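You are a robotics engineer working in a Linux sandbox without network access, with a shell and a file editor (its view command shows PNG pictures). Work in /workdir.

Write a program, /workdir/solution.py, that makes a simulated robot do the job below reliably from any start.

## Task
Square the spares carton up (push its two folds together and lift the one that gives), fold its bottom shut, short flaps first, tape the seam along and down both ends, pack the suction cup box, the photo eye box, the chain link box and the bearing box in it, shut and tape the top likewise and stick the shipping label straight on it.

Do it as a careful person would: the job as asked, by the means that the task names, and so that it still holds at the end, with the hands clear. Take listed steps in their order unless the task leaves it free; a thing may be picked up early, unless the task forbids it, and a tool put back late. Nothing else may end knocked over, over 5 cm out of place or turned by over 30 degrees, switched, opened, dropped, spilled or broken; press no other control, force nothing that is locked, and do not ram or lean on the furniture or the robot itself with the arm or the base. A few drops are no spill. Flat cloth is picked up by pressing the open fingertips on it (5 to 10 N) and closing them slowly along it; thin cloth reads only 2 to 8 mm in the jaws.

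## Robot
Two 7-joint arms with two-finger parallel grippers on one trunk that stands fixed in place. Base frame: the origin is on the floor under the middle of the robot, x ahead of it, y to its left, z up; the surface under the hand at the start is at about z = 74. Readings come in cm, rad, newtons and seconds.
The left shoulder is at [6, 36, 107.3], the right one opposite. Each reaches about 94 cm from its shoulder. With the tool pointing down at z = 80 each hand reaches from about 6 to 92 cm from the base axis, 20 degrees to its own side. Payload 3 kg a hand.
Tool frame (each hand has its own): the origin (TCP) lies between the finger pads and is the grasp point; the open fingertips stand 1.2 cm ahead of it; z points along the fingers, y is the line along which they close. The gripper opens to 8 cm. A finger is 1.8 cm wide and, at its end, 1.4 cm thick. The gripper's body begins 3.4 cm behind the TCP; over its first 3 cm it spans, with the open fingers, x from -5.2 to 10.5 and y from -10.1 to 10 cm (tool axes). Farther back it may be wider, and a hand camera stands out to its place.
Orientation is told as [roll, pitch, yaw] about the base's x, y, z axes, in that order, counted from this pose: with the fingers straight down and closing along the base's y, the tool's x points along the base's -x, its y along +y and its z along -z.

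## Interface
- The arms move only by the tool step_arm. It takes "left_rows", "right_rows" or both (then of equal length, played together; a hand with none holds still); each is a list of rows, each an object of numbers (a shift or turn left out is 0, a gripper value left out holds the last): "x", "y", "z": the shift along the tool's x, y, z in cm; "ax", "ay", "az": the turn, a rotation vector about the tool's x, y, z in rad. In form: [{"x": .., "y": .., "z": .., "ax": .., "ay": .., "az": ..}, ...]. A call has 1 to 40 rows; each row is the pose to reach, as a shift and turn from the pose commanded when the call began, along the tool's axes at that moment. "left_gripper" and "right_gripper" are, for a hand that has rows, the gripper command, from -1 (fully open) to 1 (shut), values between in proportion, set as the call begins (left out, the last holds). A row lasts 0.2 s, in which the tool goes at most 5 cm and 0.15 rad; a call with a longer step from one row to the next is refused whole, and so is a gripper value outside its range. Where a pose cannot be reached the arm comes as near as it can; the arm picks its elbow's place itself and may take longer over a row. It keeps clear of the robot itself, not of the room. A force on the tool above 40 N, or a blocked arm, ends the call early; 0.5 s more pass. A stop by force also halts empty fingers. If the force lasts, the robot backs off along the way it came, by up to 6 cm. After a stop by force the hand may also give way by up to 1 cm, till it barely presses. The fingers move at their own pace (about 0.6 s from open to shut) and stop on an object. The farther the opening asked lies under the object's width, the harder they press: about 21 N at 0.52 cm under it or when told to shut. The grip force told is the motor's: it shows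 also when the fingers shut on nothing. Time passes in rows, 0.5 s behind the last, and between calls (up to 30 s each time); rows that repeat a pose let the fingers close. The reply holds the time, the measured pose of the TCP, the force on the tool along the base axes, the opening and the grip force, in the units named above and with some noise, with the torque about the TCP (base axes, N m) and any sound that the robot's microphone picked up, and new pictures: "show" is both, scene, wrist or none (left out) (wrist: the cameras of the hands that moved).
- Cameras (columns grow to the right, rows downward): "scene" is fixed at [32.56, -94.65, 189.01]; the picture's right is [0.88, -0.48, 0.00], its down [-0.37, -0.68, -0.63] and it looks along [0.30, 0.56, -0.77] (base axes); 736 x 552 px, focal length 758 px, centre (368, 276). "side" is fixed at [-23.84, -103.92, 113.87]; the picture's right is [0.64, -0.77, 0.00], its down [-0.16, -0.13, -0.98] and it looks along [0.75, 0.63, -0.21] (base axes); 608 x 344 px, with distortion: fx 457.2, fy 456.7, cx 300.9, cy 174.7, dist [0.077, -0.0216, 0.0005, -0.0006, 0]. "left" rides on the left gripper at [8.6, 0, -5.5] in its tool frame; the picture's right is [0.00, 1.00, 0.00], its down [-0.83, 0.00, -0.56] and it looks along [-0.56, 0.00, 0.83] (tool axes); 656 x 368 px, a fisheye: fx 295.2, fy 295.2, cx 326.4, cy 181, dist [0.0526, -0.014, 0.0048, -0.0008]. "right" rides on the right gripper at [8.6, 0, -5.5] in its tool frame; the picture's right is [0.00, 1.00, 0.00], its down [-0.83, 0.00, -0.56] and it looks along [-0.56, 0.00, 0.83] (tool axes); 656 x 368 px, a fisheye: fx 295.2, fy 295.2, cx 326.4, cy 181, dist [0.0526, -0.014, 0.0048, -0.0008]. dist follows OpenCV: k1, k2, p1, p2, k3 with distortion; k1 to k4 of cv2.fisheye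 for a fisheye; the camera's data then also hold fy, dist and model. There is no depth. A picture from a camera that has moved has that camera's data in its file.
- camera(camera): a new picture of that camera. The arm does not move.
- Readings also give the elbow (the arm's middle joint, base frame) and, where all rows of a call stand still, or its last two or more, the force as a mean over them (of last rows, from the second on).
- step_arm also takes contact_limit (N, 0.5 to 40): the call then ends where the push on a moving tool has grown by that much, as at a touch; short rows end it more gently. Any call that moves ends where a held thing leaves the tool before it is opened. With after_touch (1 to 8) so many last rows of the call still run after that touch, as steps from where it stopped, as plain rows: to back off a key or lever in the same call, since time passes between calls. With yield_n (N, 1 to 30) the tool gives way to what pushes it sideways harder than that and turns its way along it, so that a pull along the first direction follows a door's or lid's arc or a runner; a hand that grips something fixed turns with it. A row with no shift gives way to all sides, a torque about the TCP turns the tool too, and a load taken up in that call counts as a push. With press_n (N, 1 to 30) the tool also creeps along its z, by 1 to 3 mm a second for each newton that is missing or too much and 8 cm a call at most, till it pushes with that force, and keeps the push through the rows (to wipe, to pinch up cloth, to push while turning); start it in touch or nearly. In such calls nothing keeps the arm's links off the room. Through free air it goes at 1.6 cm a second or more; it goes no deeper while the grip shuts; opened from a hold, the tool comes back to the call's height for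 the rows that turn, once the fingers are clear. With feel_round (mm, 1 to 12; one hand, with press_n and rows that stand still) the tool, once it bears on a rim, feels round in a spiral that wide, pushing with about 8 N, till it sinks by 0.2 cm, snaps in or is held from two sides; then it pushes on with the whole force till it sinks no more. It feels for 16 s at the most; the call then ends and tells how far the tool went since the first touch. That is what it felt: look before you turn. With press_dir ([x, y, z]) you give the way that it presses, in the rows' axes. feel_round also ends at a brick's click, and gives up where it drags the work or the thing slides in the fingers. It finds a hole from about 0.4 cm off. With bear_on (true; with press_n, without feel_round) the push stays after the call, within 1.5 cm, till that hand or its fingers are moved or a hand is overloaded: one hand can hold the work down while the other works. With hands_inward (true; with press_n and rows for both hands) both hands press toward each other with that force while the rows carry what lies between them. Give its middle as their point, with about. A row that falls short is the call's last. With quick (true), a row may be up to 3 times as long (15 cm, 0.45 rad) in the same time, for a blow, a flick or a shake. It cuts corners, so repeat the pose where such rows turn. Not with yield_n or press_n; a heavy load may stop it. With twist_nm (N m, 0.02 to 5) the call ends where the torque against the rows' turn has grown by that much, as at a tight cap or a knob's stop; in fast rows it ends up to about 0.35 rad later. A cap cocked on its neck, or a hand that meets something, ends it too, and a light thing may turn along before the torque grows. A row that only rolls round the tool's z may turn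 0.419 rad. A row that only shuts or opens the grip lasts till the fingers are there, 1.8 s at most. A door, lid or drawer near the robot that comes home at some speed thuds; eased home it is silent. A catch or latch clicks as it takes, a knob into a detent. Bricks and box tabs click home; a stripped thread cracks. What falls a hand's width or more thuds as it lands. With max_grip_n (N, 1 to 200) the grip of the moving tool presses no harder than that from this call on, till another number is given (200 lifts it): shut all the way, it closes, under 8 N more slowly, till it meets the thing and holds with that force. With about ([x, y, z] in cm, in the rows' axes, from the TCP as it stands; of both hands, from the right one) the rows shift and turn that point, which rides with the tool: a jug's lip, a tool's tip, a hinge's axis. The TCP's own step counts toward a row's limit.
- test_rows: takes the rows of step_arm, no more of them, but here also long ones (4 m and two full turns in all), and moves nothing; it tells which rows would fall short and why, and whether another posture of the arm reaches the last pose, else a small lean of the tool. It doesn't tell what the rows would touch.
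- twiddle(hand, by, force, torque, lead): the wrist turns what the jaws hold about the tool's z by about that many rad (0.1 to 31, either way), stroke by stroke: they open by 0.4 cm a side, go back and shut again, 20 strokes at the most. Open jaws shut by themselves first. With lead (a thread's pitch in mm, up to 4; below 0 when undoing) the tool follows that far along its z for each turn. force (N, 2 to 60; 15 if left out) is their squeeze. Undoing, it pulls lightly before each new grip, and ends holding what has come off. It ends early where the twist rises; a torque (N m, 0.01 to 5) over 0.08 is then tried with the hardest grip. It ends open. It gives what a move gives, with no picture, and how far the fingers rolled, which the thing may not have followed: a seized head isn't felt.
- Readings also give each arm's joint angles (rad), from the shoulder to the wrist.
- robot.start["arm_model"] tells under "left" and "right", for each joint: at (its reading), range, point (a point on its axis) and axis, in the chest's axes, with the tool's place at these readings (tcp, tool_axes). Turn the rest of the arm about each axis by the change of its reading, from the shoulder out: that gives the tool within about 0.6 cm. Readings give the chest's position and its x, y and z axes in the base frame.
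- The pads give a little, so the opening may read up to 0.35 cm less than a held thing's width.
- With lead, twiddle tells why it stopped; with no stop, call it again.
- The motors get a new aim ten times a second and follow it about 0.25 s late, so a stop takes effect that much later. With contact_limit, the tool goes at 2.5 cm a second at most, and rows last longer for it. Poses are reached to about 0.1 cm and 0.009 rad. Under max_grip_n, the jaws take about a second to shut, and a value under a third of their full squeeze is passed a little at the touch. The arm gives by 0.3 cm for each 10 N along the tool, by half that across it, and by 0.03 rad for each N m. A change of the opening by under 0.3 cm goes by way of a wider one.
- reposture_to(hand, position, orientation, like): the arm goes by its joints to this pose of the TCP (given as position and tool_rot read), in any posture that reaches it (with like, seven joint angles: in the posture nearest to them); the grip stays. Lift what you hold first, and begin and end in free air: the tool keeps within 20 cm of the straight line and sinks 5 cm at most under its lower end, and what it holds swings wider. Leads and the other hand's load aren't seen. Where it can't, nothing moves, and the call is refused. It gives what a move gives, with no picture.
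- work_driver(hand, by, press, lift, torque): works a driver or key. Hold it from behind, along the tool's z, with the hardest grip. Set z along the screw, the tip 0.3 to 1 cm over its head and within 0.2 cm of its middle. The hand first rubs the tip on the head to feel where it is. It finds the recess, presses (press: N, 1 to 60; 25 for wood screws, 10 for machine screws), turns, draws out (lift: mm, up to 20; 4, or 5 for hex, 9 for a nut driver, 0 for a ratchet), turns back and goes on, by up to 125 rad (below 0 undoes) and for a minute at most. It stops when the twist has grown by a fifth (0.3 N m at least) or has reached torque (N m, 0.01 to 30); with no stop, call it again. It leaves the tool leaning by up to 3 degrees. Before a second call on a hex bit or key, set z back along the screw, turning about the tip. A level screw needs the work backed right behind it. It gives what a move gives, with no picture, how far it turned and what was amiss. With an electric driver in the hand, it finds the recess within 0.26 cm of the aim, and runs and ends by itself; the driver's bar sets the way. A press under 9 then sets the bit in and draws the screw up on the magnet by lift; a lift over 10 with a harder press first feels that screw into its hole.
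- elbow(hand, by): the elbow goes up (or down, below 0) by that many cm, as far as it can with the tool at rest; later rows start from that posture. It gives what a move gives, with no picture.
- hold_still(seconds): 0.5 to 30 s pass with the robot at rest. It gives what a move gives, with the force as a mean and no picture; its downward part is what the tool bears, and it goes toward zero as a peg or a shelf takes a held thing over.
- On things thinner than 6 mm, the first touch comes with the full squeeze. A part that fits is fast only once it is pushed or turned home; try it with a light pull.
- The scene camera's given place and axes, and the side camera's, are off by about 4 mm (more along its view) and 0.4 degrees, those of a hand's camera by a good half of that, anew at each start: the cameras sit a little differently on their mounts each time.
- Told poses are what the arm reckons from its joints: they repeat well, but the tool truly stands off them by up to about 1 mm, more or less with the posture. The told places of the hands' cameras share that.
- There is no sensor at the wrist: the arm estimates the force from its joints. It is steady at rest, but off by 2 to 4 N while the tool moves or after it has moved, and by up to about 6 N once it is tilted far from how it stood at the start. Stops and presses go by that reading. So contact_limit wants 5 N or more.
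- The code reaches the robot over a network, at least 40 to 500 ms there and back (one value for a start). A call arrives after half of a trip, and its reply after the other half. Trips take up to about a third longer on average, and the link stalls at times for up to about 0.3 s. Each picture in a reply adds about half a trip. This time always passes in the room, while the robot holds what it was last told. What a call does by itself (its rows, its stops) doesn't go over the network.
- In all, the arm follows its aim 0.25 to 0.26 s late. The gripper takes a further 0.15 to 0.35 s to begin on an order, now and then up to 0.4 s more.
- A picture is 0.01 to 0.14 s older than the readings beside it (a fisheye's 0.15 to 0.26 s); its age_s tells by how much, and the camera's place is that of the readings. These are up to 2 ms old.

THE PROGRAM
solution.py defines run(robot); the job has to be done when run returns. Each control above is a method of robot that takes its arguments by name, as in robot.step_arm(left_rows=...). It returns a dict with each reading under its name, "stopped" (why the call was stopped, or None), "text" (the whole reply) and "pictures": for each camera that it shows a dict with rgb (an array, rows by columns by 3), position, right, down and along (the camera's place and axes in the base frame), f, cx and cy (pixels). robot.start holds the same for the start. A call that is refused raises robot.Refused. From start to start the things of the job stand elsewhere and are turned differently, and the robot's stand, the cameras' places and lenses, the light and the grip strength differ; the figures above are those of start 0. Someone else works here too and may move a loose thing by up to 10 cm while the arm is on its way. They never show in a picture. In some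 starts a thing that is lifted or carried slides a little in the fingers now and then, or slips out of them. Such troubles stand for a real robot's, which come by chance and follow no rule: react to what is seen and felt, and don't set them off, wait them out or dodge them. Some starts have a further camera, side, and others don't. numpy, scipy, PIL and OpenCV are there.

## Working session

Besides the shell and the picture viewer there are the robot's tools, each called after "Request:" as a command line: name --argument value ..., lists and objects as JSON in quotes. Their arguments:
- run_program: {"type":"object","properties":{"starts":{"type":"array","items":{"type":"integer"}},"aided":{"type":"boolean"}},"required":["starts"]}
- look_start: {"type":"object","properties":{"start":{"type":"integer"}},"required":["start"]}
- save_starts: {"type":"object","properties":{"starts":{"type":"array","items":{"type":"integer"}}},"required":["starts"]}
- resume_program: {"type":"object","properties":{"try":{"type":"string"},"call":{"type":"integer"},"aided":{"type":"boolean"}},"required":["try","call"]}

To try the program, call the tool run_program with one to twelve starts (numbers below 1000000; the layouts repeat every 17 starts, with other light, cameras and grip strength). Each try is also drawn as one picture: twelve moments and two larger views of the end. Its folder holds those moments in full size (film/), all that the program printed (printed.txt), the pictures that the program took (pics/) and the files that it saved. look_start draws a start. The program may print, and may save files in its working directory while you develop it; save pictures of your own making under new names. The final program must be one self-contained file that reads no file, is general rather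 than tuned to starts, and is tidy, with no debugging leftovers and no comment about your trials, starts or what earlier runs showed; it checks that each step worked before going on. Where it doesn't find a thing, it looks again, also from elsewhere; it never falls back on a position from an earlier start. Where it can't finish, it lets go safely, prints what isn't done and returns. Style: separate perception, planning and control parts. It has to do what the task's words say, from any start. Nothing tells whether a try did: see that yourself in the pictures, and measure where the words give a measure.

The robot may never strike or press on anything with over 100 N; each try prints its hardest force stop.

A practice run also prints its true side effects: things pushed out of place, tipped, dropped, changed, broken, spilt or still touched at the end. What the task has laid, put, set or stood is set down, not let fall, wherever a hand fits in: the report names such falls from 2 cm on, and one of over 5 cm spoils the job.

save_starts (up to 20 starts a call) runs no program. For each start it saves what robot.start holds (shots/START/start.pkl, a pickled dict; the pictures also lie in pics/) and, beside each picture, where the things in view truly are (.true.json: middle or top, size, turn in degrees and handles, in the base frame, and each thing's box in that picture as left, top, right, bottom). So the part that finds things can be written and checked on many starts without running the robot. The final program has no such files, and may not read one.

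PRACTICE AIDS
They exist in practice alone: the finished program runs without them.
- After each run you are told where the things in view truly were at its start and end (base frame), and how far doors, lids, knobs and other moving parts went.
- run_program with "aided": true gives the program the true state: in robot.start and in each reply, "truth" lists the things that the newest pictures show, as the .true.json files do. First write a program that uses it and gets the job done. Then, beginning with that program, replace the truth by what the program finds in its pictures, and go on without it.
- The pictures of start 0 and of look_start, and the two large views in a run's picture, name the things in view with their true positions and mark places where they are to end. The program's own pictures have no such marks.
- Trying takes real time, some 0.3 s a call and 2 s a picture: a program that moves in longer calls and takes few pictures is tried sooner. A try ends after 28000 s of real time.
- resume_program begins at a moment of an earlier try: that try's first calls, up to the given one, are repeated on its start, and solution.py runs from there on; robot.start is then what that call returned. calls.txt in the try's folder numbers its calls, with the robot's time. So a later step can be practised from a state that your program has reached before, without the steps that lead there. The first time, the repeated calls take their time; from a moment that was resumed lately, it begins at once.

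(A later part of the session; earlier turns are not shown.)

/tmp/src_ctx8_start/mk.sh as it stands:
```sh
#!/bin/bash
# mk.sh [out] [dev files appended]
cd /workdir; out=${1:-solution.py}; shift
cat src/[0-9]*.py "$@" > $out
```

```bash
cd /workdir && cat src/7_places.py
```

```text
# ============================================= planning: where the work is done

def keyframes(routine):
    """Every few waypoints of a routine."""
    return [waypoint for step in routine for waypoint in step.waypoints[:-1:4] + step.waypoints[-1:]]


def path_of(hand, routine):
    return [waypoint.poses()[hand] for waypoint in keyframes(routine) if hand in waypoint.poses()]


def room_taken(waypoint):
    hands = [placed(hand_balls(WIDE_OPEN), pose) for pose in waypoint.poses().values()]
    return np.vstack(hands + ([balls_of(waypoint.load.blocks())] if waypoint.load is not None else []))


def choose_spot(world, wish, work, ahead=(-6, 2), aside=(-8, 8), turns=(0,), on_bench=7):
    """The spot nearest to the wish where the work has reach, room and the bench under it; else the best one."""
    fixtures = world.blocks(without=[world.carton, *world.boxes.values()])

    def margins(spot):
        yield (spot.pose.p[0] - world.bench.front - on_bench) / 2
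        waypoints = keyframes(work(spot))
        for waypoint in waypoints[::-1]:
            yield min(4 * (reach(hand, pose) - 0.35) for hand, pose in waypoint.poses().items())
            yield clearance(room_taken(waypoint), fixtures) - 1.5

    changes = itertools.product(np.arange(ahead[0], ahead[1] + 1, 1), np.arange(aside[0], aside[1] + 1, 2), turns)
    best, best_margin = None, -np.inf
    for change in sorted(changes, key=lambda change: norm(np.multiply(change, (1, 1, 0.3)))):
        spot, worst = wish.moved(*change), 0.0
        for margin in margins(spot):
            worst = min(worst, margin)
            if worst <= best_margin:
                break
        else:
            best, best_margin = spot, worst
        if best_margin > -0.1:
            break
    return best


FLARED = (0.0, 0.0, -76.0, 0.0)
FOLDED = (48.0, 85.0, 48.0, 85.0)


class Layout:
    """Where the carton stands for each part of the job, and the room that the job needs just over the bench."""

    def __init__(self, world):
        self.world, self.room = world, np.empty((0, 4))
        self.opening = self.reserve(Carton.lying(64, -27.5, 0), opening, ahead=(-5, 2), on_bench=4)
        self.drag_turn = max((1.0, 0.5), key=self.room_to_drag)
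        self.add(dragging(world.carton, self.opening, self.drag_turn))
        opened = Carton.lying(*self.opening.pose.p[:2], 0, skew=26)
        self.standing = self.reserve(Carton.on_flaps(66, -18, 20, skew=26), lambda spot: standing_up(opened, spot))
        self.folding = self.reserve(Carton.on_flaps(65, -14, 58), lambda spot: (
            carrying_by_flaps(self.standing, spot, overbend=137) + folding_short_flaps(spot) + folding_long_flaps(spot)))
        self.taping = self.reserve(Carton.on_flaps(66, -16, 30), lambda spot: (
            carrying_by_ends(self.folding, spot) + holding_shut(replace(spot, flaps=FOLDED))))
        self.turned = self.reserve(Carton.on_bottom(66, -15, 5), lambda spot: turning_over(replace(self.taping, flaps=SHUT), spot))
        self.packing = self.reserve(Carton.on_bottom(65, -7, 57, flaps=FLARED), self.work_at_packing, turns=(-10, 0, 10))
        self.sealing = Carton.on_bottom(*self.taping.pose.p[:2], self.taping.pose.yaw)
        self.add(carrying_by_ends(replace(self.packing, flaps=FOLDED), self.sealing))

    def work_at_packing(self, spot):
        upright = replace(spot, flaps=OPEN)
        reaching_in = [stroke(*(Waypoint(left=spot.pose @ at(slot.hand_at, 0, z, hanging(180, slot.lean))) for z in (0, 18)))
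                       for slot in SLOTS.values()]
        return carrying_by_flaps(self.turned, upright) + flaring(upright) + reaching_in + folding_long_flaps(spot)

    def room_to_drag(self, turn_by):
        fixtures = self.world.blocks(without=[self.world.carton, *self.world.boxes.values()])
        way = dragging(self.world.carton, self.opening, turn_by)[3].waypoints
        return min(clearance(balls_of(waypoint.load.blocks()), fixtures) for waypoint in way)

    def reserve(self, wish, work, **freedom):
        spot = choose_spot(self.world, wish, work, **freedom)
        self.add(work(spot))
        return spot

    def add(self, routine):
        balls = np.vstack([room_taken(waypoint) for waypoint in keyframes(routine)])
        self.room = np.vstack([self.room, balls[balls[:, 2] - balls[:, 3] < BENCH_Z + 6]])


class Slot(NamedTuple):
    """The boxes go into the carton as two stacks between the short flaps, where the floor is even."""
    side: int           # 1 at the back wall, -1 at the front wall
    length: float       # room across the seam
    hand_at: float      # place of the TCP across the seam
    lean: float


SLOTS = {SUCTION_CUPS: Slot(1, 9.2, -0.1, 10), PHOTO_EYE: Slot(1, 9.2, 0.3, 6),
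         CHAIN_LINKS: Slot(-1, 5.3, -4.3, 23), BEARINGS: Slot(-1, 5.3, -4.3, 14)}
WIDEST_GRASP = 7.2
FAR_LIMIT = 90.0        # what stands behind the things of the job is not known


def sides_of(box):
    """Turns of the hand about a box, with the box's length and width as the hand then has it."""
    length, width = box.size[:2]
    turns = ((0, length, width), (180, length, width), (90, width, length), (270, width, length))
    return [turn for turn in turns if turn[2] <= WIDEST_GRASP]


def packing_grasps(box, slot):
    for turn, length, width in sides_of(box):
        if length <= slot.length:
            middle = slot.side * (HALF_WIDTH - length / 2)
            offset = np.clip(middle - slot.hand_at, 1.1 - length / 2, length / 2 - 1.1)
            yield LEFT, at(0, 0, box.size[2] / 2 - 0.1, rz(turn)) @ at(offset, 0, 0, hanging(0, slot.lean)), width


def shifting_grasps(box):
    for depth, lean, hand, (turn, length, width) in itertools.product((0.8, 0.1), (0, 20, -20, 45), HANDS, sides_of(box)):
        for offset in (0, 1.4 - length / 2, length / 2 - 1.4):
            yield hand, at(0, 0, box.size[2] / 2 - depth, rz(turn)) @ at(offset, 0, 0, hanging(0, lean)), width


def palm_is_free(poses, box, obstacles):
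    """Whether the hand's body clears the bench, the box, the other things and whatever stands behind them."""
    x, _, z, radius = (palm := np.vstack([placed(PALM, pose) for pose in poses])).T
    return ((x + radius - (z - BENCH_Z) / 4).max() < max(FAR_LIMIT, box.pose.p[0] + 2) and (z - radius).min() > BENCH_Z + 0.8
            and clearance(palm, obstacles + box.blocks()) >= 0.9)


def usable_grasps(box, options, obstacles):
    """Those that are in reach and free, with how much room they leave, in the order of the options."""
    for hand, tool, width in options:
        pose = box.pose @ tool
        poses = [pose, pose.raised(3), pose @ at(z=-7), pose.raised(8), pose @ at(z=-12)]
        if palm_is_free(poses, box, obstacles):
            room, gap = max((min(clearance(placed(hand_balls(gap), pose), obstacles), (gap - width) / 2), gap)
                            for gap in np.minimum(width + np.array([1.0, 1.6, 2.6]), WIDE_OPEN))
            if room >= 0.4 and min(reach(hand, pose), reach(hand, pose.raised(11)), reach(hand, poses[-1])) >= 0.3:
                yield room, Grasp(hand, tool, width, gap)


def packing_grasp(world, carton, spare, box):
    """The roomiest grasp with which the left hand can take a box to the carton, or None."""
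    gone = [world.boxes.get(other) for other in SPARES[:SPARES.index(spare) + 1]]
    obstacles = world.blocks(without=[world.carton, *gone]) + carton.blocks()
    options = [option for option in packing_grasps(box, SLOTS[spare])
               if -172 < wrapped(azimuth_of(box.pose @ option[1]) - carton.pose.yaw - 180) < 20]
    return max(usable_grasps(box, options, obstacles), key=lambda found: round(found[0], 1), default=(0, None))[1]


def azimuth_of(tool):
    return np.degrees(np.arctan2(tool.R[1, 0], tool.R[0, 0]))


def well_placed(world, layout, spare, box, to_spare=0.0):
    """Whether a box is out of the way and can be packed from where it lies."""
    return (clearance(layout.room, box.blocks()) >= 1.0 + to_spare
            and packing_grasp(world, layout.packing, spare, replace(box, pose=box.pose.moved(to_spare, -to_spare))) is not None
            and packing_grasp(world, layout.packing, spare, box) is not None)


def is_free(world, spare, place, room):
    balls = balls_of(place.blocks())
    return (balls[:, 0].min() > world.bench.front + 1 and balls[:, 1].max() < world.bench.left - 1
            and clearance(balls, world.blocks(without=[world.boxes[spare]])) >= room)


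def free_places(world, spare, y_range):
    """Places for a box, the most out of the way first."""
    box = world.boxes[spare]
    turns = [turn for turn in wrapped(np.arange(0, 360, 90) - box.pose.yaw) if abs(turn) < 120]
    grid = itertools.product(np.arange(world.bench.front + 4, 84, 1.5), np.arange(*y_range, 1.5), turns)
    for x, y, turn in sorted(grid, key=lambda spot: abs(spot[2]) / 90 - 0.3 * spot[0] - spot[1]):
        place = box.moved(*(x, y) - box.pose.p[:2], turn)
        if is_free(world, spare, place, 2.0):
            yield place


def shifting_plan(world, layout, spare):
    """A grasp and a better place for a box, or None. What only the right hand reaches is first brought near."""
    box = world.boxes[spare]
    obstacles = world.blocks(without=[box])
    grasps = [grasp for _, grasp in sorted(usable_grasps(box, shifting_grasps(box), obstacles),
                                           key=lambda found: -min(found[0], 0.8))]
    settled = [other for other in world.boxes if other != spare and well_placed(world, layout, other, world.boxes[other])]

    def good(place):
        after = replace(world, boxes={**world.boxes, spare: place})
        return well_placed(after, layout, spare, place, 1.0) and all(well_placed(after, layout, other, after.boxes[other])
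                                                                     for other in settled)

    def near(place):
        return any(usable_grasps(place, packing_grasps(place, SLOTS[spare]), obstacles))

    by_left = [grasp for grasp in grasps if grasp.hand == LEFT]
    places = filter(good, free_places(world, spare, (4, 32))) if by_left else filter(near, free_places(world, spare, (-10, 10)))
    for place in places if grasps else ():
        for grasp in (by_left or grasps)[:12]:
            tools = [box.pose.toward(place.pose, share).raised(8) @ grasp.tool for share in np.linspace(0, 1, 7)]
            if any(usable_grasps(place, [grasp[:3]], obstacles)) and best_posture(grasp.hand, tools)[1] > 0.1:
                return grasp, place
    return None


def sliding_plan(world, spare):
    """A routine that draws a box to where it can be grasped; None if there is none, or no need."""
    box = world.boxes[spare]
    obstacles = world.blocks(without=[box])
    room = min(0.8, clearance(balls_of(box.blocks()), obstacles) - 0.2)

    def graspable(place):
        return any(found[0] > 0.75 for found in usable_grasps(place, shifting_grasps(box), obstacles))

    def tools():
        leans = ((0, 0), (20, 0), (0, 15), (0, -15), (20, 15), (20, -15), (35, 0), (48, 0))
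        for (outward, sideways), hand, azimuth in itertools.product(leans, HANDS, range(90, 450, 30)):
            x, y, _ = box.pose.p - MIRROR[hand] @ SHOULDER
            yield hand, rz(np.degrees(np.arctan2(y, x))) @ ry(-outward) @ rx(sideways) @ hanging(azimuth)

    for distance, heading in () if graspable(box) else itertools.product((5, 8, 11, 14), (180, 150, 210, 120, 240, 90, 270, 45)):
        way = [replace(box, pose=box.pose.moved(*distance * share * rz(heading)[:2, 0])) for share in shares(distance / 2)]
        if all(is_free(world, spare, place, room) for place in way) and graspable(way[-2]):
            for hand, axes in tools():
                routine = sliding_box(hand, axes, box, way[-1])
                path = path_of(hand, routine)
                if palm_is_free(path, box, obstacles) and best_posture(hand, path)[1] > 0.2:
                    return routine
    return None


def carrying_height(world, spare, grasp, place):
    """The lowest level at which a box passes over everything on its way."""
    box = world.boxes[spare]
    for height in BENCH_Z + np.array([2.5, 5.5, 9.5, 20.0]):
        way = setting_box(box, grasp, [place], height)[0].waypoints
        if clearance(np.vstack([room_taken(waypoint) for waypoint in way]), world.blocks(without=[box])) > 1.5:
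            break
    return height


def descent_into(carton, packed, box, grasp, slot):
    """Places of a box on its way down into the carton: off the wall, at the wall, and as low as the hand goes."""
    axes = hanging(180, slot.lean) @ grasp.tool.R.T
    half = np.abs(axes) @ box.size / 2
    bounds = [(other.pose.p, np.abs(other.pose.R) @ other.size / 2) for other in packed]
    walls = replace(carton, pose=at()).blocks()
    for side in (slot.side, -slot.side):
        across = side * (HALF_WIDTH - 0.1 - half[0])
        under = [middle[2] + size[2] for middle, size in bounds
                 if (np.abs(middle[:2] - (across, 0)) < size[:2] + half[:2] - 0.2).all()]
        rest = max([FLOOR] + under) + half[2]
        clear = [z for z in rest + np.arange(0.15, 4.0, 0.1)
                 if clearance(placed(PALM, at(across, 0, z, axes) @ grasp.tool), walls[:2] + walls[6:8]) > 0.15]
        if clear and rest + half[2] < SHORT_CREASE:
            over = max([clear[0]] + [middle[2] + size[2] + half[2] + 0.5 for middle, size in bounds])
            return [replace(box, pose=carton.pose @ at(x, 0, z, axes))
                    for x, z in ((across - 0.8 * side, over), (across, over), (across, clear[0]))]
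    raise Trouble("no room is left in the carton")


# ====================================================== planning: ways of the arms

REST = {LEFT: at(48, 42, 114, hanging(150)), RIGHT: at(54, -56, 110, hanging(200))}
BACKDROP = Block(at(FAR_LIMIT + 22, 0, BENCH_Z + 20), (20, 100, 20))


def viewpoint(target, azimuth, distance, slant):
    """The tool whose camera sees the target above its fingers, from that side and slant."""
    axes = hanging(azimuth, 24 - slant)
    eye = target + distance * (rz(azimuth) @ ry(slant) @ UP)
    return Pose(eye - axes @ CAMERA.p, axes)


def reachable_view(hand, target, azimuth, distance, slant, obstacles):
    for turn, farther in itertools.product((0, 25, -25, 50, -50, 90, -90), (0, 10, 20)):
        for pose in (viewpoint(target, azimuth + turn, distance + farther, slant + more) for more in (0, 15)):
            if reach(hand, pose) > 0.35 and clearance(placed(hand_balls(WIDE_OPEN), pose), obstacles + [BACKDROP]) > 3:
                return pose
    return None


def distance_between(balls, others):
    return (norm(balls[:, None, :3] - others[:, :3]) - balls[:, 3:] - others[:, 3]).min()


def in_the_way(balls, routine):
    wrists = [[*pose.to_base((0, 0, -12)), 14] for waypoint in keyframes(routine) for pose in waypoint.poses().values()]
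    return distance_between(balls, np.array(wrists)) < 6


def arm_balls(hand, joints, carried):
    tool, links = forward(hand, joints)
    return np.vstack([links, placed(carried, tool)])


def joint_ways(hand, start, goal, carried, obstacles, other_arm):
    """Lists of postures by which an arm gets to the goal without touching anything, the shortest first."""
    def room(joints):
        balls = arm_balls(hand, joints, carried)
        return np.array([clearance(balls, [block]) for block in obstacles + [BACKDROP]] + [distance_between(balls, other_arm) - 2])

    def lifted(joints, up):
        tool = forward(hand, joints)[0]
        found = nearest_posture(hand, drawn_in(hand, tool.raised(up), up / 3), joints)
        return joints if found is None else found

    @cache
    def free(first, second):
        steps = shares(np.abs(stops[second] - stops[first]).max() / 0.05)
        return all((room(mix(stops[first], stops[second], share)) >= needed).all() for share in np.r_[steps[3::7], steps])

    needed, middle = np.minimum(2.5, np.minimum(room(start), room(goal)) - 0.3), mix(start, goal, 0.5)
    vias = [lifted(joints, up) for joints in (start, middle, goal) for up in (10, 20)] + [best_posture(hand, [REST[hand]])[0]]
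    vias += list(np.clip(np.random.default_rng(0).normal(lifted(middle, 15), 0.4, (60, 7)), JOINT_MIN + 0.3, JOINT_MAX - 0.3))
    stops = np.array([goal, start] + [via for via in vias if (room(via) >= needed).all()])
    lengths = norm(stops[:, None] - stops) + 0.1
    while (toward_goal := dijkstra(lengths.T, indices=0, return_predecessors=True)[1])[1] >= 0:
        way = [1]
        while way[-1]:
            way.append(toward_goal[way[-1]])
        blocked = next((leg for leg in zip(way, way[1:]) if not free(*sorted(leg))), None)
        if blocked is None:
            yield stops[way]
        lengths[blocked or tuple(way[:2])] = np.inf


# ================================================ planning: what to do next

def is_at(carton, spot, within=3.0):
    return norm((carton.pose.p - spot.pose.p)[:2]) < within and abs(wrapped(carton.pose.yaw - spot.pose.yaw)) < 2.5 * within


def to_draw_near(carton, layout):
    """The next routine for the carton as it is, and the carton as it should then be; None when that is done."""
    if is_at(carton, layout.opening, 3.0 if carton.skew < 18 else 5.0):
        return None
    return dragging(carton, layout.opening, layout.drag_turn), layout.opening


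def to_square(carton, layout):
    if carton.lies:
        if move := to_draw_near(carton, layout):
            return move
        if carton.skew < 18:
            return opening(carton), Carton.lying(*carton.pose.p[:2] + (0, 1.2), carton.pose.yaw, 26)
        spot = replace(layout.standing, skew=carton.skew)
        return standing_up(carton, spot), spot
    if abs(carton.skew - 90) > 6:
        return carrying_by_flaps(carton, layout.folding, 137 if carton.skew < 90 else 70), layout.folding
    return None


def to_shut(carton, folding, taping):
    back, left, front, right = carton.flaps
    if min(back, front) < 25:
        if max(carton.flaps) < 25 and not is_at(carton, folding):
            return carrying_by_flaps(carton, folding), folding
        if min(left, right) < 56:
            return folding_short_flaps(carton), replace(carton, flaps=(back, 68.0, front, 68.0))
        return folding_long_flaps(carton), replace(carton, flaps=FOLDED)
    if not is_at(carton, taping, 2.0):
        return carrying_by_ends(carton, taping), replace(taping, flaps=carton.flaps)
    return None


def to_receive(carton, layout):
    if carton.flaps == SHUT:
        if not is_at(carton, layout.taping, 4.0):
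            return carrying_by_ends(carton, layout.taping), replace(layout.taping, flaps=SHUT)
        return turning_over(carton, layout.turned), layout.turned
    if not is_at(carton, layout.packing, 2.0):
        return carrying_by_flaps(carton, layout.packing, splay=20), replace(layout.packing, flaps=carton.flaps)
    if carton.flaps[FRONT_FLAP] > -68:
        return flaring(carton), carton.with_flap(FRONT_FLAP, FLARED[FRONT_FLAP])
    return None


def label_hand(label):
    return max(HANDS, key=lambda hand: min(0.4, *(reach(hand, pose) for pose in path_of(hand, taking_label(hand, label)))))
```

```bash
cd /workdir && cat src/9_job.py
```

```text
# ===================================================================== the job

TRIES = 4
SURVEY = {LEFT: [((72, 12), 180), ((70, 8), 235), ((70, 8), 100)],          # places on the bench, and from which side
          RIGHT: [((78, -56), 180), ((72, -30), 180), ((72, -30), 270), ((72, -30), 110)]}
TAPING_POSTURE = np.array([-1.1, 1.5, 1.5, 1.35, -0.5, 0.9, -3.4])          # elbow out: one sweep does the whole seam


class Job:
    def __init__(self, robot):
        self.arms = Arms(robot)
        self.world = self.layout = None

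    def steps(self):
        return [("finding the things", self.survey),
                ("clearing room for the carton", self.clear_room),
                ("squaring the carton up", lambda: self.work(lambda carton: to_square(carton, self.layout))),
                ("folding the bottom", lambda: self.work(lambda carton: to_shut(carton, self.layout.folding, self.layout.taping))),
                ("taping the bottom", self.tape),
                ("turning the carton over", lambda: self.work(lambda carton: to_receive(carton, self.layout))),
                *((f"packing the {spare.name}", lambda spare=spare: self.pack(spare)) for spare in SPARES),
                ("folding the top", lambda: self.work(lambda carton: to_shut(carton, self.layout.packing, self.layout.sealing))),
                ("taping the top", self.tape),
                ("sticking the label on", self.stick_label)]

    # ------------------------------------------------------------------ moving

    def obstacles(self):
        return self.world.obstacles() if self.world else [Block(at(100, 0, BENCH_Z), (50, 100, 12))]

    def go(self, paths, postures=None):
        """Takes hands to the starts of their paths, in postures that suit them."""
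        goals = {hand: (path[0], best_posture(hand, path)[0] if postures is None else postures[hand])
                 for hand, path in paths.items()}
        if any(posture is None for _, posture in goals.values()):
            raise Trouble("the work is out of reach")
        for making_way in (None, None, *HANDS):
            if making_way is not None and OTHER[making_way] in goals:
                self.arms.travel(making_way, REST[making_way], best_posture(making_way, [REST[making_way]])[0], self.obstacles())
            waiting = [hand for hand in goals if self.arms.aims[hand] is not goals[hand][0]]
            if all([self.arms.travel(hand, *goals[hand], self.obstacles()) for hand in sorted(waiting, key=lambda hand: hand == making_way)]):
                return
        raise Trouble("there is no free way for the arms")

    def rest(self, *hands):
        self.go({hand: [REST[hand]] for hand in hands})

    def go_to_start(self, routine):
        hands = routine[0].waypoints[0].poses()
        idle = [hand for hand in HANDS if hand not in hands and self.arms.loads[hand] is None]
        if idle and in_the_way(self.arms.balls(idle[0]), routine):
            self.rest(*idle)
        self.go({hand: path_of(hand, routine) for hand in hands})
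        self.arms.play(routine[0])

    def perform(self, routine):
        for step in routine:
            self.arms.play(step)

    def close_in(self, plan, look):
        """Goes to the start of a routine and looks from there, till the thing is where it was planned for."""
        routine = plan()
        for _ in range(TRIES):
            self.go_to_start(routine)
            look(self.arms.pictures(routine[0].waypoints[0].poses()))
            routine = plan()
            if all(self.arms.aims[hand].distance(pose) < 2 and self.arms.aims[hand].angle(pose) < 10
                   for hand, pose in routine[0].waypoints[0].poses().items()):
                return routine
        raise Trouble("the thing does not stay in its place")

    def let_go(self):
        """Opens the hands a little and lifts them off the work."""
        for hand in HANDS:
            self.arms.loads[hand] = None
            with suppress(Trouble):
                self.arms.play(stroke(Waypoint(**{hand: self.arms.aims[hand]}), gap=min(WIDE_OPEN, self.arms.gap(hand) + 1.5), dwell=0.6))
        for hand in HANDS:
            aim = self.arms.aims[hand]
            with suppress(Trouble):
                self.arms.play(stroke(Waypoint(**{hand: (aim @ at(z=-3)).raised(np.clip(104 - aim.p[2], 0, 20))})))

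    # ----------------------------------------------------------------- looking

    def view(self, target, azimuths, distance=42, slant=30):
        """Pictures of a point, by hand from these sides."""
        poses = {hand: reachable_view(hand, target, azimuth, distance, slant, self.obstacles()) for hand, azimuth in azimuths.items()}
        poses = {hand: [pose] for hand, pose in poses.items() if pose is not None}
        self.go(poses)
        return self.arms.pictures(poses)

    def view_bench(self, count=None):
        pictures = []
        for hand, views in SURVEY.items():
            for place, azimuth in views[:count]:
                pictures += self.view(np.r_[place, BENCH_Z], {hand: azimuth}, 48, 20)
            self.rest(hand)
        return pictures

    def search(self, find, pictures=()):
        """What `find` sees in these pictures or, failing that, from other places."""
        found = find(pictures) if pictures else None
        for count in (2, None):
            if found is None:
                found = find(self.view_bench(count))
        if found is None:
            raise Trouble("a thing is not to be seen")
        return found

    def survey(self):
        pictures = self.view_bench()
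        self.arms.mountings = calibrate(pictures)
        self.world = self.search(find_world, pictures)
        self.layout = Layout(self.world)

    def look_at_carton(self, *guesses):
        guess = guesses[0]
        pictures = self.view(guess.pose.p, {LEFT: guess.pose.yaw + 115, RIGHT: guess.pose.yaw - 115}, slant=35)
        self.world.carton = self.search(lambda pictures: find_carton(pictures, guesses), pictures)
        return pictures

    def confirm_carton(self, pictures):
        seen = track_carton(pictures, self.world.carton)
        if seen is None:
            self.look_at_carton(self.world.carton)
        else:
            self.world.carton = seen

    def look_at_box(self, spare, pictures=()):
        self.world.boxes[spare] = self.search(lambda pictures: find_box(pictures, spare), pictures)

    def look_at_gun(self, pictures=()):
        self.world.gun = self.search(find_gun, pictures)

    def look_at_label(self, pictures=()):
        self.world.feeder = self.search(find_label, pictures)

    # ------------------------------------------------------------------ carton

    def work(self, next_move):
        """Does what the carton needs next and looks at it again, till it needs nothing more."""
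        def plan():
            move = next_move(self.world.carton)
            if move is None:
                raise Trouble("the carton has changed")
            return move[0]

        for _ in range(2 * TRIES + 1):
            if next_move(self.world.carton) is None:
                return
            result = self.world.carton
            try:
                routine = self.close_in(plan, self.confirm_carton)
                result = next_move(self.world.carton)[1]
                self.perform(routine)
            except Trouble as trouble:
                self.note(trouble)
                self.let_go()
            before, self.world.carton = self.world.carton, result
            self.look_at_carton(result, before)
        raise Trouble("the carton does not come out as it should")

    # ------------------------------------------------------------------- boxes

    def clear_room(self):
        """Boxes that the flat carton hems in get their turn once it has been drawn near."""
        self.arrange_boxes()
        self.work(lambda carton: to_draw_near(carton, self.layout))
        self.arrange_boxes()

    def arrange_boxes(self):
        boxes = self.world.boxes
        for _ in range(TRIES * len(SPARES)):
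            misplaced = [spare for spare in boxes if not well_placed(self.world, self.layout, spare, boxes[spare])]
            misplaced.sort(key=lambda spare: -boxes[spare].pose.p[1])
            if not any(map(self.shift, misplaced)) and not any(map(self.slide, misplaced)):
                return

    def take(self, spare, grasp, onward):
        """Picks a box up; gives None where it was found to have been moved."""
        planned = self.world.boxes[spare]
        self.go_to_start(taking_box(planned, grasp) + onward)
        self.look_at_box(spare, self.arms.pictures([grasp.hand]))
        box = self.world.boxes[spare] = self.world.boxes[spare].turned_like(planned)
        if box.pose.distance(planned.pose) > 1.2 or box.pose.angle(planned.pose) > 10:
            return None
        self.go_to_start(taking_box(box, grasp) + onward)
        self.perform(taking_box(box, grasp))
        return box

    def shift(self, spare):
        """Moves a box to a better place; tells whether there was a way to try."""
        plan = shifting_plan(self.world, self.layout, spare)
        if plan is None:
            return False
        grasp, place = plan
        height = carrying_height(self.world, spare, grasp, place)
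        try:
            box = self.take(spare, grasp, setting_box(self.world.boxes[spare], grasp, [place], height))
            if box is None:
                return True
            self.perform(setting_box(box, grasp, [replace(place, pose=place.pose.raised(0.15))], height))
            self.arms.play(stroke(grasp.on(place, 12, held=False)))
        except Trouble as trouble:
            self.note(trouble)
            self.let_go()
        self.look_at_box(spare, self.arms.pictures([grasp.hand]))
        return True

    def slide(self, spare):
        """Draws a box to where it can be grasped; tells whether there was a way to try."""
        routine, planned = sliding_plan(self.world, spare), self.world.boxes[spare]
        if routine is None:
            return False
        hands = routine[0].waypoints[0].poses()
        try:
            self.go_to_start(routine)
            self.look_at_box(spare, self.arms.pictures(hands))
            if self.world.boxes[spare].pose.distance(planned.pose) > 0.8:
                return True
            self.perform(routine)
        except Trouble as trouble:
            self.note(trouble)
            self.let_go()
        self.look_at_box(spare, self.arms.pictures(hands))
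        return True

    def pack(self, spare):
        for _ in range(2 * TRIES):
            self.work(lambda carton: to_receive(carton, self.layout))
            grasp = packing_grasp(self.world, self.world.carton, spare, self.world.boxes[spare])
            if grasp is None and not self.shift(spare) and not self.slide(spare):
                break
            if grasp is not None and self.put_in(spare, grasp):
                return
        raise Trouble("the box does not get into the carton")

    def put_in(self, spare, grasp):
        world, height = self.world, BENCH_Z + 2 * LID + FLAP + 2

        def setting():
            descent = descent_into(world.carton, world.packed.values(), world.boxes[spare], grasp, SLOTS[spare])
            return setting_box(world.boxes[spare], grasp, descent, height)

        try:
            if self.take(spare, grasp, setting()) is None:
                return False
            self.arms.play(setting()[0])
            pictures = self.arms.pictures([LEFT])
            world.carton = track_carton(pictures, world.carton) or world.carton
            self.perform(setting()[1:])
        except Trouble as trouble:
            self.note(trouble)
            self.let_go()
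        pictures = self.view(world.carton.pose.p, {LEFT: world.carton.pose.yaw + 180}, 36, 8)
        self.confirm_carton(pictures)
        inside = find_packed(pictures, world.carton, spare)
        if inside is None:
            self.look_at_box(spare)
            return False
        world.packed[spare] = inside
        del world.boxes[spare]
        return True

    # -------------------------------------------------------------------- tape

    def tape(self):
        for _ in range(TRIES):
            try:
                self.perform(self.close_in(lambda: taking_gun(self.world.gun), self.look_at_gun))
                self.use_gun()
            except Trouble as trouble:
                self.note(trouble)
                self.let_go()
            pictures = self.look_at_carton(replace(self.world.carton, flaps=SHUT), self.world.carton)
            if is_taped(pictures, self.world.carton):
                self.world.carton = replace(self.world.carton, flaps=SHUT)
                return
        raise Trouble("the tape does not cover the seam and both its ends")

    def use_gun(self):
        world, arms = self.world, self.arms
        home, world.gun, held = world.gun, None, GUN_HELD
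        arms.loads[RIGHT] = balls_of(Gun(held.inverse()).blocks())
        ready = roller_at(world.carton, held, -18, 4, -45).right
        self.go({RIGHT: [ready]}, {RIGHT: nearest_posture(RIGHT, ready, TAPING_POSTURE)})
        held = find_held_gun(self.view((ready @ held.inverse()).p, {LEFT: 170}, 38, 60), arms.aims[RIGHT], held)
        self.perform(self.close_in(lambda: holding_shut(world.carton), self.confirm_carton))
        world.carton = replace(world.carton, flaps=SHUT)
        self.run_tape(world.carton, held)
        routine = returning_gun(home, held)
        self.go_to_start(routine)
        self.perform(routine)
        arms.loads[RIGHT], world.gun = None, home

    def run_tape(self, carton, held):
        """One strip: up the right end, along the seam and down the left end, the left hand holding the carton."""
        arms, (_, along, up) = self.arms, carton.pose.R.T

        def roll(*stations, speed=3.0):
            nonlocal station
            waypoints = []
            for goal in np.array(stations):
                count = max(norm((goal - station)[:2]) / (speed * Arms.ROW_TIME), abs(goal - station)[2] / 4)
                waypoints += [roller_at(carton, held, *mix(station, goal, share)) for share in shares(count)]
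                station = goal
            arms.play(stroke(*waypoints, speed=20, holds=Gun.GRIP_WIDTH))

        def press(deepest, count, direction, push):
            nonlocal station
            stations = np.linspace(station, deepest, count)
            station = stations[arms.feel([roller_at(carton, held, *each) for each in stations], direction, push)]
            return station

        station = np.array([-18.0, 4, -45])
        roll((-13.6, -4.2, -58))
        wall = press((-10.6, -3.8, -58), 13, -along, 4.8)[0]
        roll((wall, 1.1, -58), (wall - 1.3, -0.7, -58), speed=1.5)
        roll((wall - 1.1, 1.6, -30), (-10.2, 2.1, 7))
        top = press((-10.2, 0.3, 7), 13, up, 8)[1]
        roll((-4, top, 7), speed=2)
        arms.play(stroke(on_seam(carton, 5, 25, 10), speed=8))
        self.rest(LEFT)
        arms.lower_elbow(RIGHT, 20)
        roll((10.8, top, 7), (10.8, top + 0.7, 9), (12.9, top + 0.6, 70), (13.4, -0.6, 85))
        self.go({LEFT: [on_seam(carton, 0, 15, up).left for up in (12, 0)]})
        arms.play(stroke(on_seam(carton, 0, 15, -0.7), speed=7))
        wall = press((11.4, -0.6, 85), 14, along, 7)[0]
        roll((wall, -4.7, 85), (wall + 0.6, -4.7, 85), speed=1.5)
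        arms.play(stroke(on_seam(carton, 0, 15, 12)))
        self.rest(LEFT)
        roll((17, -4.5, 60), (17, 15, 20), speed=4)

    # ------------------------------------------------------------------- label

    def stick_label(self):
        world, hand = self.world, label_hand(self.world.feeder)
        self.perform(self.close_in(lambda: taking_label(hand, world.feeder), self.look_at_label))
        self.arms.loads[hand] = ball_row((0, 0, 3), (0, 0, 7), 5.0, 2)
        self.go_to_start(laying_label(hand, world.carton))
        self.view(label_place(world.carton).p, {OTHER[hand]: world.carton.pose.yaw + (-90 if hand == LEFT else 90)}, 40, 25)
        self.arms.pictures([hand])
        self.perform(laying_label(hand, world.carton))
        self.arms.loads[hand] = None
        self.rest(LEFT)
        routine = dabbing_label(label_place(world.carton))
        self.go_to_start(routine)
        self.arms.pictures([RIGHT])
        self.perform(routine)
        self.look_at_carton(world.carton)

    def note(self, trouble):
        print(f"Trying again: {trouble}")


def run(robot):
    job = Job(robot)
    steps = job.steps()
    for number, (_, step) in enumerate(steps):
        try:
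            step()
        except (Trouble, robot.Refused) as trouble:
            job.let_go()
            print(f"Stopped: {trouble}. Not done: {', '.join(name for name, _ in steps[number:])}.")
            break
    with suppress(Trouble):
        job.rest(*HANDS)
```

```bash
cd /workdir && for f in dev/aid.py dev/log.py dev/mkx.py dev/truth.py dev/logs.py; do echo "#### $f"; cat $f; done
```

```text
#### dev/aid.py


def calibrate(pictures): return {hand: at() for hand in HANDS}
def find_carton(pictures, guesses): return true_carton(pictures, guesses[0])
def track_carton(pictures, carton):
    c = true_carton(pictures, carton); return c and replace(carton, pose=c.pose)
def find_box(pictures, spare): return true_box(pictures, spare)
def find_gun(pictures): return true_gun(pictures)
def find_label(pictures): return true_label(pictures)
def find_packed(pictures, carton, spare):
    b = true_box(pictures, spare); b = b and Box(carton.pose.inverse() @ b.pose, b.size)
    return b if b and (np.abs(b.pose.p[:2]) < (7.5, 11)).all() else None
def find_held_gun(pictures, tool, held): print('   gun in hand', true_held_gun(pictures, tool, held)); return held
def is_taped(pictures, carton): return min(carton.flaps) > 80
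def find_world(pictures):
    label = true_label(pictures); c = true_carton(pictures, Carton(at(), 2))
    KEYS = LAYOUT_KEYS; i = int(norm(np.array(KEYS) - np.r_[label.pose.p[:2], c.pose.p[:2]]).argmin())
    return World({11: 58, 12: 58.5, 16: 58.5}.get(i, 54), [38, 44, 38, 33, 33, 38, 27, 27, 36, 48, 38, 48, 43, 33, 33, 27, 48][i], c, true_gun(pictures), label, {s: true_box(pictures, s) for s in SPARES})
LAYOUT_KEYS = [[89, 1, 74, -31], [85, 0, 67, -25], [91, -9, 75, -30], [84, -5, 71, -40], [87, 4, 67, -40], [87, 4, 69, -21], [86, -7, 67, -44], [86, -9, 72, -42], [86, -4, 72, -37], [89, 14, 71, -24], [90, 3, 70, -34], [89, 13, 67, -21], [89, 12, 71, -28], [87, 2, 76, -39], [78, -6, 71, -41], [86, -9, 72, -42], [90, 9, 73, -22]]
#### dev/log.py


# ---------------------------------------------------------------- dev: logging, checkpoints
import pickle, time, os, sys, types, base64, zlib, traceback
def _register():
    m = types.ModuleType('sol'); m.__dict__.update(globals()); sys.modules['sol'] = m
    for c in (Pose, Block, Carton, Box, Spare, Gun, Label, Feeder, Paint, World, Layout, Picture, Grasp, Waypoint, Stroke): c.__module__ = 'sol'
_init = Picture.__init__
def _pinit(self, data, *a):
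    _init(self, data, *a); self.truth = data.get('truth'); self.clock = data.get('clock')
Picture.__init__ = _pinit
def _get(self): return {**{k: v for k, v in self.__dict__.items() if k in ('hand', 'told', 'pose', 'focal', 'centre', 'bend', 'gap', 'other_arm', 'truth', 'clock')}, 'rgb': cv2.imencode('.png', self.rgb)[1].tobytes()}
def _set(self, d):
    self.__dict__.update(d); self.rgb = cv2.imdecode(np.frombuffer(d['rgb'], np.uint8), 1)
    if 'occluders' in d: o = d['occluders']; self.gap = norm(o[-1, :3] - o[-5, :3]) - FINGER; o = o[:-len(hand_balls(0))]; self.other_arm = o[o[:, 3] > 0]
Picture.__getstate__, Picture.__setstate__ = _get, _set
def _copy(self): o = object.__new__(Picture); o.__dict__.update(self.__dict__); return o
Picture.__copy__ = _copy
def brief(x):
    if isinstance(x, Carton): return f"C({x.pose.p[0]:.1f},{x.pose.p[1]:.1f},{x.pose.yaw:.0f}){'L' if x.lies else ''} k{x.skew:.0f} f" + ','.join(f'{a:.0f}' for a in x.flaps)
    if isinstance(x, Pose): return f"({x.p[0]:.1f},{x.p[1]:.1f},{x.p[2]:.1f},{x.yaw:.0f})"
    if hasattr(x, 'pose'): return type(x).__name__[0] + brief(x.pose)
    if isinstance(x, World): return f"W {x.bench}"
    if isinstance(x, dict): return ''
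    return str(x)[:60]
class Proxy:
    def __init__(s, r): s.r, s.start, s.Refused, s.clock, s.n, s.pics = r, r.start, r.Refused, 0, 0, 0
    def __getattr__(s, name):
        def call(**kw):
            s.n += 1
            try: r = getattr(s.r, name)(**kw)
            except s.Refused as e: print(f'  [{s.clock:.0f}] REFUSED', name, kw.get('hand'), str(e)[:150]); raise
            s.clock = r.get('clock', s.clock)
            if name == 'camera':
                s.pics += 1
                for p in r['pictures'].values(): p['truth'] = r.get('truth'); p['clock'] = s.clock
            h = str(r.get('heard') or '').replace('rip', '').strip(', ')
            if h: print(f'  [{s.clock:.0f}] heard', h)
            return r
        return call
LOG = []; RESUME = None; STOP = 99; QUIET = ('track_carton',); _print = print; LINES = []
def print(*a, end='\n'):
    s = ' '.join(map(str, a)); LINES.append(s + end)
    if os.environ.get('DRY') or 'experiment' in globals() or RESUME or any(k in s for k in ('TROUBLE', 'REFUSED', 'DONE', 'FAILED', 'clock', 'Error', 'None', 'False', 'thud', 'tilted')): _print(s, end=end)
def logged(name):
    fn = globals()[name]
    def call(*a, **k):
        t = time.process_time(); out = fn(*a, **k); LOG.append((STEP, name, a, k, out))
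        if name not in QUIET or out is None or out.pose.distance(a[1].pose) > .6: print(f'  [{ROBOT.clock:.0f}]', name, *(s.name[:2] for s in a if isinstance(s, Spare)), brief(out), *([f'{time.process_time() - t:.0f}s'] if time.process_time() - t > 5 else []))
        return out
    globals()[name] = call
def _note(self, t): print(f'  [{ROBOT.clock:.0f}] TROUBLE', str(t)[:140], '<', ' '.join(f'{f.name}:{f.lineno}' for f in traceback.extract_tb(t.__traceback__)[:4]), np.round(self.arms.pose(LEFT).p), np.round(self.arms.pose(RIGHT).p))
Job.note = _note
_feel = Arms.feel
def _lfeel(self, *a):
    n = _feel(self, *a); print(f'  [{ROBOT.clock:.0f}] felt', n, self.force(RIGHT)); return n
Arms.feel = _lfeel
_pictures = Arms.pictures
def _lpictures(self, hands):
    out = _pictures(self, hands); LOG.append((STEP, 'pictures', (out,), dict(aims=dict(self.aims), gaps={h: self.gap(h) for h in HANDS}), None)); return out
Arms.pictures = _lpictures
def dev_job(robot):
    global ROBOT, STEP, JOB
    _register(); STEP = 0
    for n in list(globals()):
        if n.startswith(('find_', 'track_')) or n in ('calibrate', 'is_taped'): logged(n)
    ROBOT = robot = Proxy(robot); JOB = job = Job(robot); first = 0; marks = {}
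    if RESUME: first, job.world, job.layout, job.arms.mountings = pickle.loads(zlib.decompress(base64.b64decode(RESUME)))
    return job, first
def run(robot):
    global STEP
    t0 = time.time(); job, first = dev_job(robot); robot = ROBOT; marks = {}
    try:
        if 'experiment' in globals(): return experiment(job)
        for STEP, (name, step) in list(enumerate(job.steps()))[first:STOP]:
            if job.layout and STEP > 3: job.layout.room = job.layout.room[::5].astype(np.float32)
            marks[STEP] = (robot.clock, base64.b64encode(zlib.compress(pickle.dumps((STEP, job.world, job.layout, job.arms.mountings)))).decode())
            print(f'{STEP} {name} [{robot.clock:.0f}]'); step()
        if STOP == 99: job.rest(*HANDS)
        print('DONE', end=' ')
    except Trouble as t: job.note(t); print('FAILED', end=' '); job.let_go()
    except Exception: print(traceback.format_exc()[-900:])
    finally:
        print(f'clock {robot.clock:.0f} calls {robot.n} pics {robot.pics} real {time.time() - t0:.0f} cpu {time.process_time():.0f}')
        if not os.environ.get('DRY'): open('lines.txt', 'w').write(''.join(LINES)); pickle.dump(marks, open('marks.pkl', 'wb')); pickle.dump(LOG, open('log.pkl', 'wb'))
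#### dev/mkx.py
"""mkx.py [--aid] [--run R --step N] [--stop M] [files]: builds a dev solution.py; prints the call to resume from"""
import sys, argparse, pickle, glob, subprocess
p=argparse.ArgumentParser(); p.add_argument('--aid',action='store_true'); p.add_argument('--run'); p.add_argument('--step',type=int); p.add_argument('--stop',type=int,default=99); p.add_argument('files',nargs='*'); a=p.parse_args()
tail=f'\nSTOP = {a.stop}\n'
if a.run:
    d=glob.glob(f'/workdir/runs/{a.run}*')[0]; clock,state=pickle.load(open(d+'/marks.pkl','rb'))[a.step]; tail+=f'RESUME = "{state}"\n'
    print(d.split('/')[-1],[l.strip() for l in open(d+'/calls.txt') if l[0].isdigit() and abs(float(l.split()[1])-clock)<.8])
open('/tmp/tail.py','w').write(tail)
subprocess.run(['/workdir/src/mk.sh','solution.py','dev/truth.py']+['dev/aid.py']*a.aid+['dev/log.py','/tmp/tail.py']+a.files)
#### dev/truth.py


# ---------------------------------------------------------------- dev: truth
def truth_of(pictures): return {t['name']: t for p in pictures for t in p.truth or []}
def true_carton(pictures, like):
    T = truth_of(pictures); parts = {n[14:]: t for n, t in T.items() if n.startswith('spares carton')}
    if '' in parts: parts['front wall'] = parts['']
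    walls = {n.split()[0]: t for n, t in parts.items() if n.endswith('wall')}; flaps = {tuple(n.split()[:2]): t for n, t in parts.items() if n.endswith('flap')}
    if len(walls) + len(flaps) < 3: return None
    skews = [180 - t['now'] if n == 'back' else t['now'] for n, t in walls.items() if 'now' in t]; skew = np.mean(skews) if skews else like.skew
    model = Carton(at(), skew); names = ['back', 'left', 'front', 'right']; A, B = [], []
    for n, t in walls.items(): A.append(model.wall(names.index(n)).p); B.append(t['centre'])
    for (n, e), t in flaps.items():
        k = (1, 1, 1 if e == 'bottom' else -1); f = model.flap(names.index(n), t['now'])
        A += [f.p * k, f.to_base((0, 0, 3.75)) * k]; B += [t['pivot'], t['centre']]
    A, B = np.array(A), np.array(B); R = Rotation.align_vectors(B - B.mean(0), A - A.mean(0))[0].as_matrix(); pose = Pose(B.mean(0) - R @ A.mean(0), R); end = 'bottom'
    if R[2, 2] < -.5: pose = pose @ at(axes=ry(180)); names = ['front', 'left', 'back', 'right']; end = 'top'; skew = 180 - skew
    angles = tuple(flaps[n, end]['now'] if (n, end) in flaps else like.flaps[i] for i, n in enumerate(names))
    if abs(R[2, 2]) < .5: return replace(Carton.lying(*pose.p[:2], pose.yaw, skew), flaps=angles)
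    return (Carton.on_flaps if end == 'bottom' else Carton.on_bottom)(*pose.p[:2], pose.yaw, skew=skew, flaps=angles)
def true_box(pictures, spare):
    t = truth_of(pictures).get(spare.name)
    if not t: return None
    return Box(at(*t['centre'], rz(t['yaw'])), spare.size, spare.paint)
def true_gun(pictures):
    for n, t in truth_of(pictures).items():
        if 'gun' in n: return Gun(at(*t['centre'], rz(t['yaw'])))
def true_label(pictures):
    t = truth_of(pictures).get('shipping label'); return t and Feeder(at(*t['centre'], rz(t['yaw'] + 90)))
def true_held_gun(pictures, tool, held):
    for n, t in truth_of(pictures).items():
        if 'gun' in n and 'handles' in t:
            g = tool @ held.inverse(); c, h = g.to_local(t['centre']), g.to_local(t['handles'][0])
            a = np.degrees(np.arctan2(*(c - h)[1::-1]) - np.arctan2(1.75, 9.35)); return c.round(2), round(a, 1), h.round(2)
#### dev/logs.py
"""loads the current sources and log.pkl files"""
import sys, subprocess, glob, os; sys.path.insert(0,'/workdir/dev')
_f=f'/tmp/m{os.getpid()}.py'; subprocess.run(['/workdir/src/mk.sh',_f,'dev/truth.py','dev/log.py']); exec(compile(open(_f).read(),_f,'exec')); _register()
np.set_printoptions(precision=2,suppress=True,linewidth=170)
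def load_log(run): return pickle.load(open(glob.glob(f'/workdir/runs/{run}*')[0]+'/log.pkl','rb'))
def sheet(images,cols,scale=1.0,out='/workdir/pics/m.png',names=None):
    ims=[cv2.resize(i,None,fx=scale,fy=scale,interpolation=cv2.INTER_AREA if scale<1 else cv2.INTER_CUBIC) for i in images]
    for k,i in enumerate(ims): cv2.putText(i,str(names[k] if names else k),(3,14),0,.5,(255,255,0),1)
    ims+= [ims[0]*0]*(-len(ims)%cols)
    cv2.imwrite(out,np.vstack([np.hstack(ims[i:i+cols]) for i in range(0,len(ims),cols)])[...,::-1])
print=_print
def drawn(p,things,scale=2,around=(),half=None):
    im=cv2.resize(p.rgb,None,fx=scale,fy=scale,interpolation=cv2.INTER_CUBIC)
    for t,c in zip(things,[(0,255,0),(255,0,255),(0,255,255),(255,255,0)]*3):
        if t is None: continue
        for s in outline_in([p],t,around):
            for q in (s.pixels+.5)*scale-.5: cv2.circle(im,tuple((q*16).round().astype(int)),14,c,-1,cv2.LINE_AA,4)
    if half:
        u,v=(p.pixels(next(t for t in things if t).pose.p).clip(0,(655,367))*scale).astype(int); im=np.pad(im,((half,half),(half,half),(0,0)))[v:v+2*half,u:u+2*half]
    return im[::-1,::-1].copy()
SURVEYS=['048_start11','049_start7','049_start14','049_start2','049_start9']+[f'051_start{i}' for i in range(17,29)]
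def survey(run):
    f=f'/workdir/runs/{run}/survey7.pkl'
    if not os.path.exists(f): pickle.dump([a[0] for s,n,a,k,o in load_log(run) if n=='calibrate'][0],open(f,'wb'))
    return pickle.load(open(f,'rb'))
def cal(run): return pickle.load(open(f'/workdir/runs/{run}/cal.pkl','rb'))
def recal(P,m):
    for p in P: p.pose=p.told@m[p.hand]
    return P
FULL=SURVEYS[:5]
def calls(run,*names):
    m=cal(run)[0]
    return [(s,n,(recal(a[0],m),*a[1:]),k,o) for s,n,a,k,o in load_log(run) if n in names]
```

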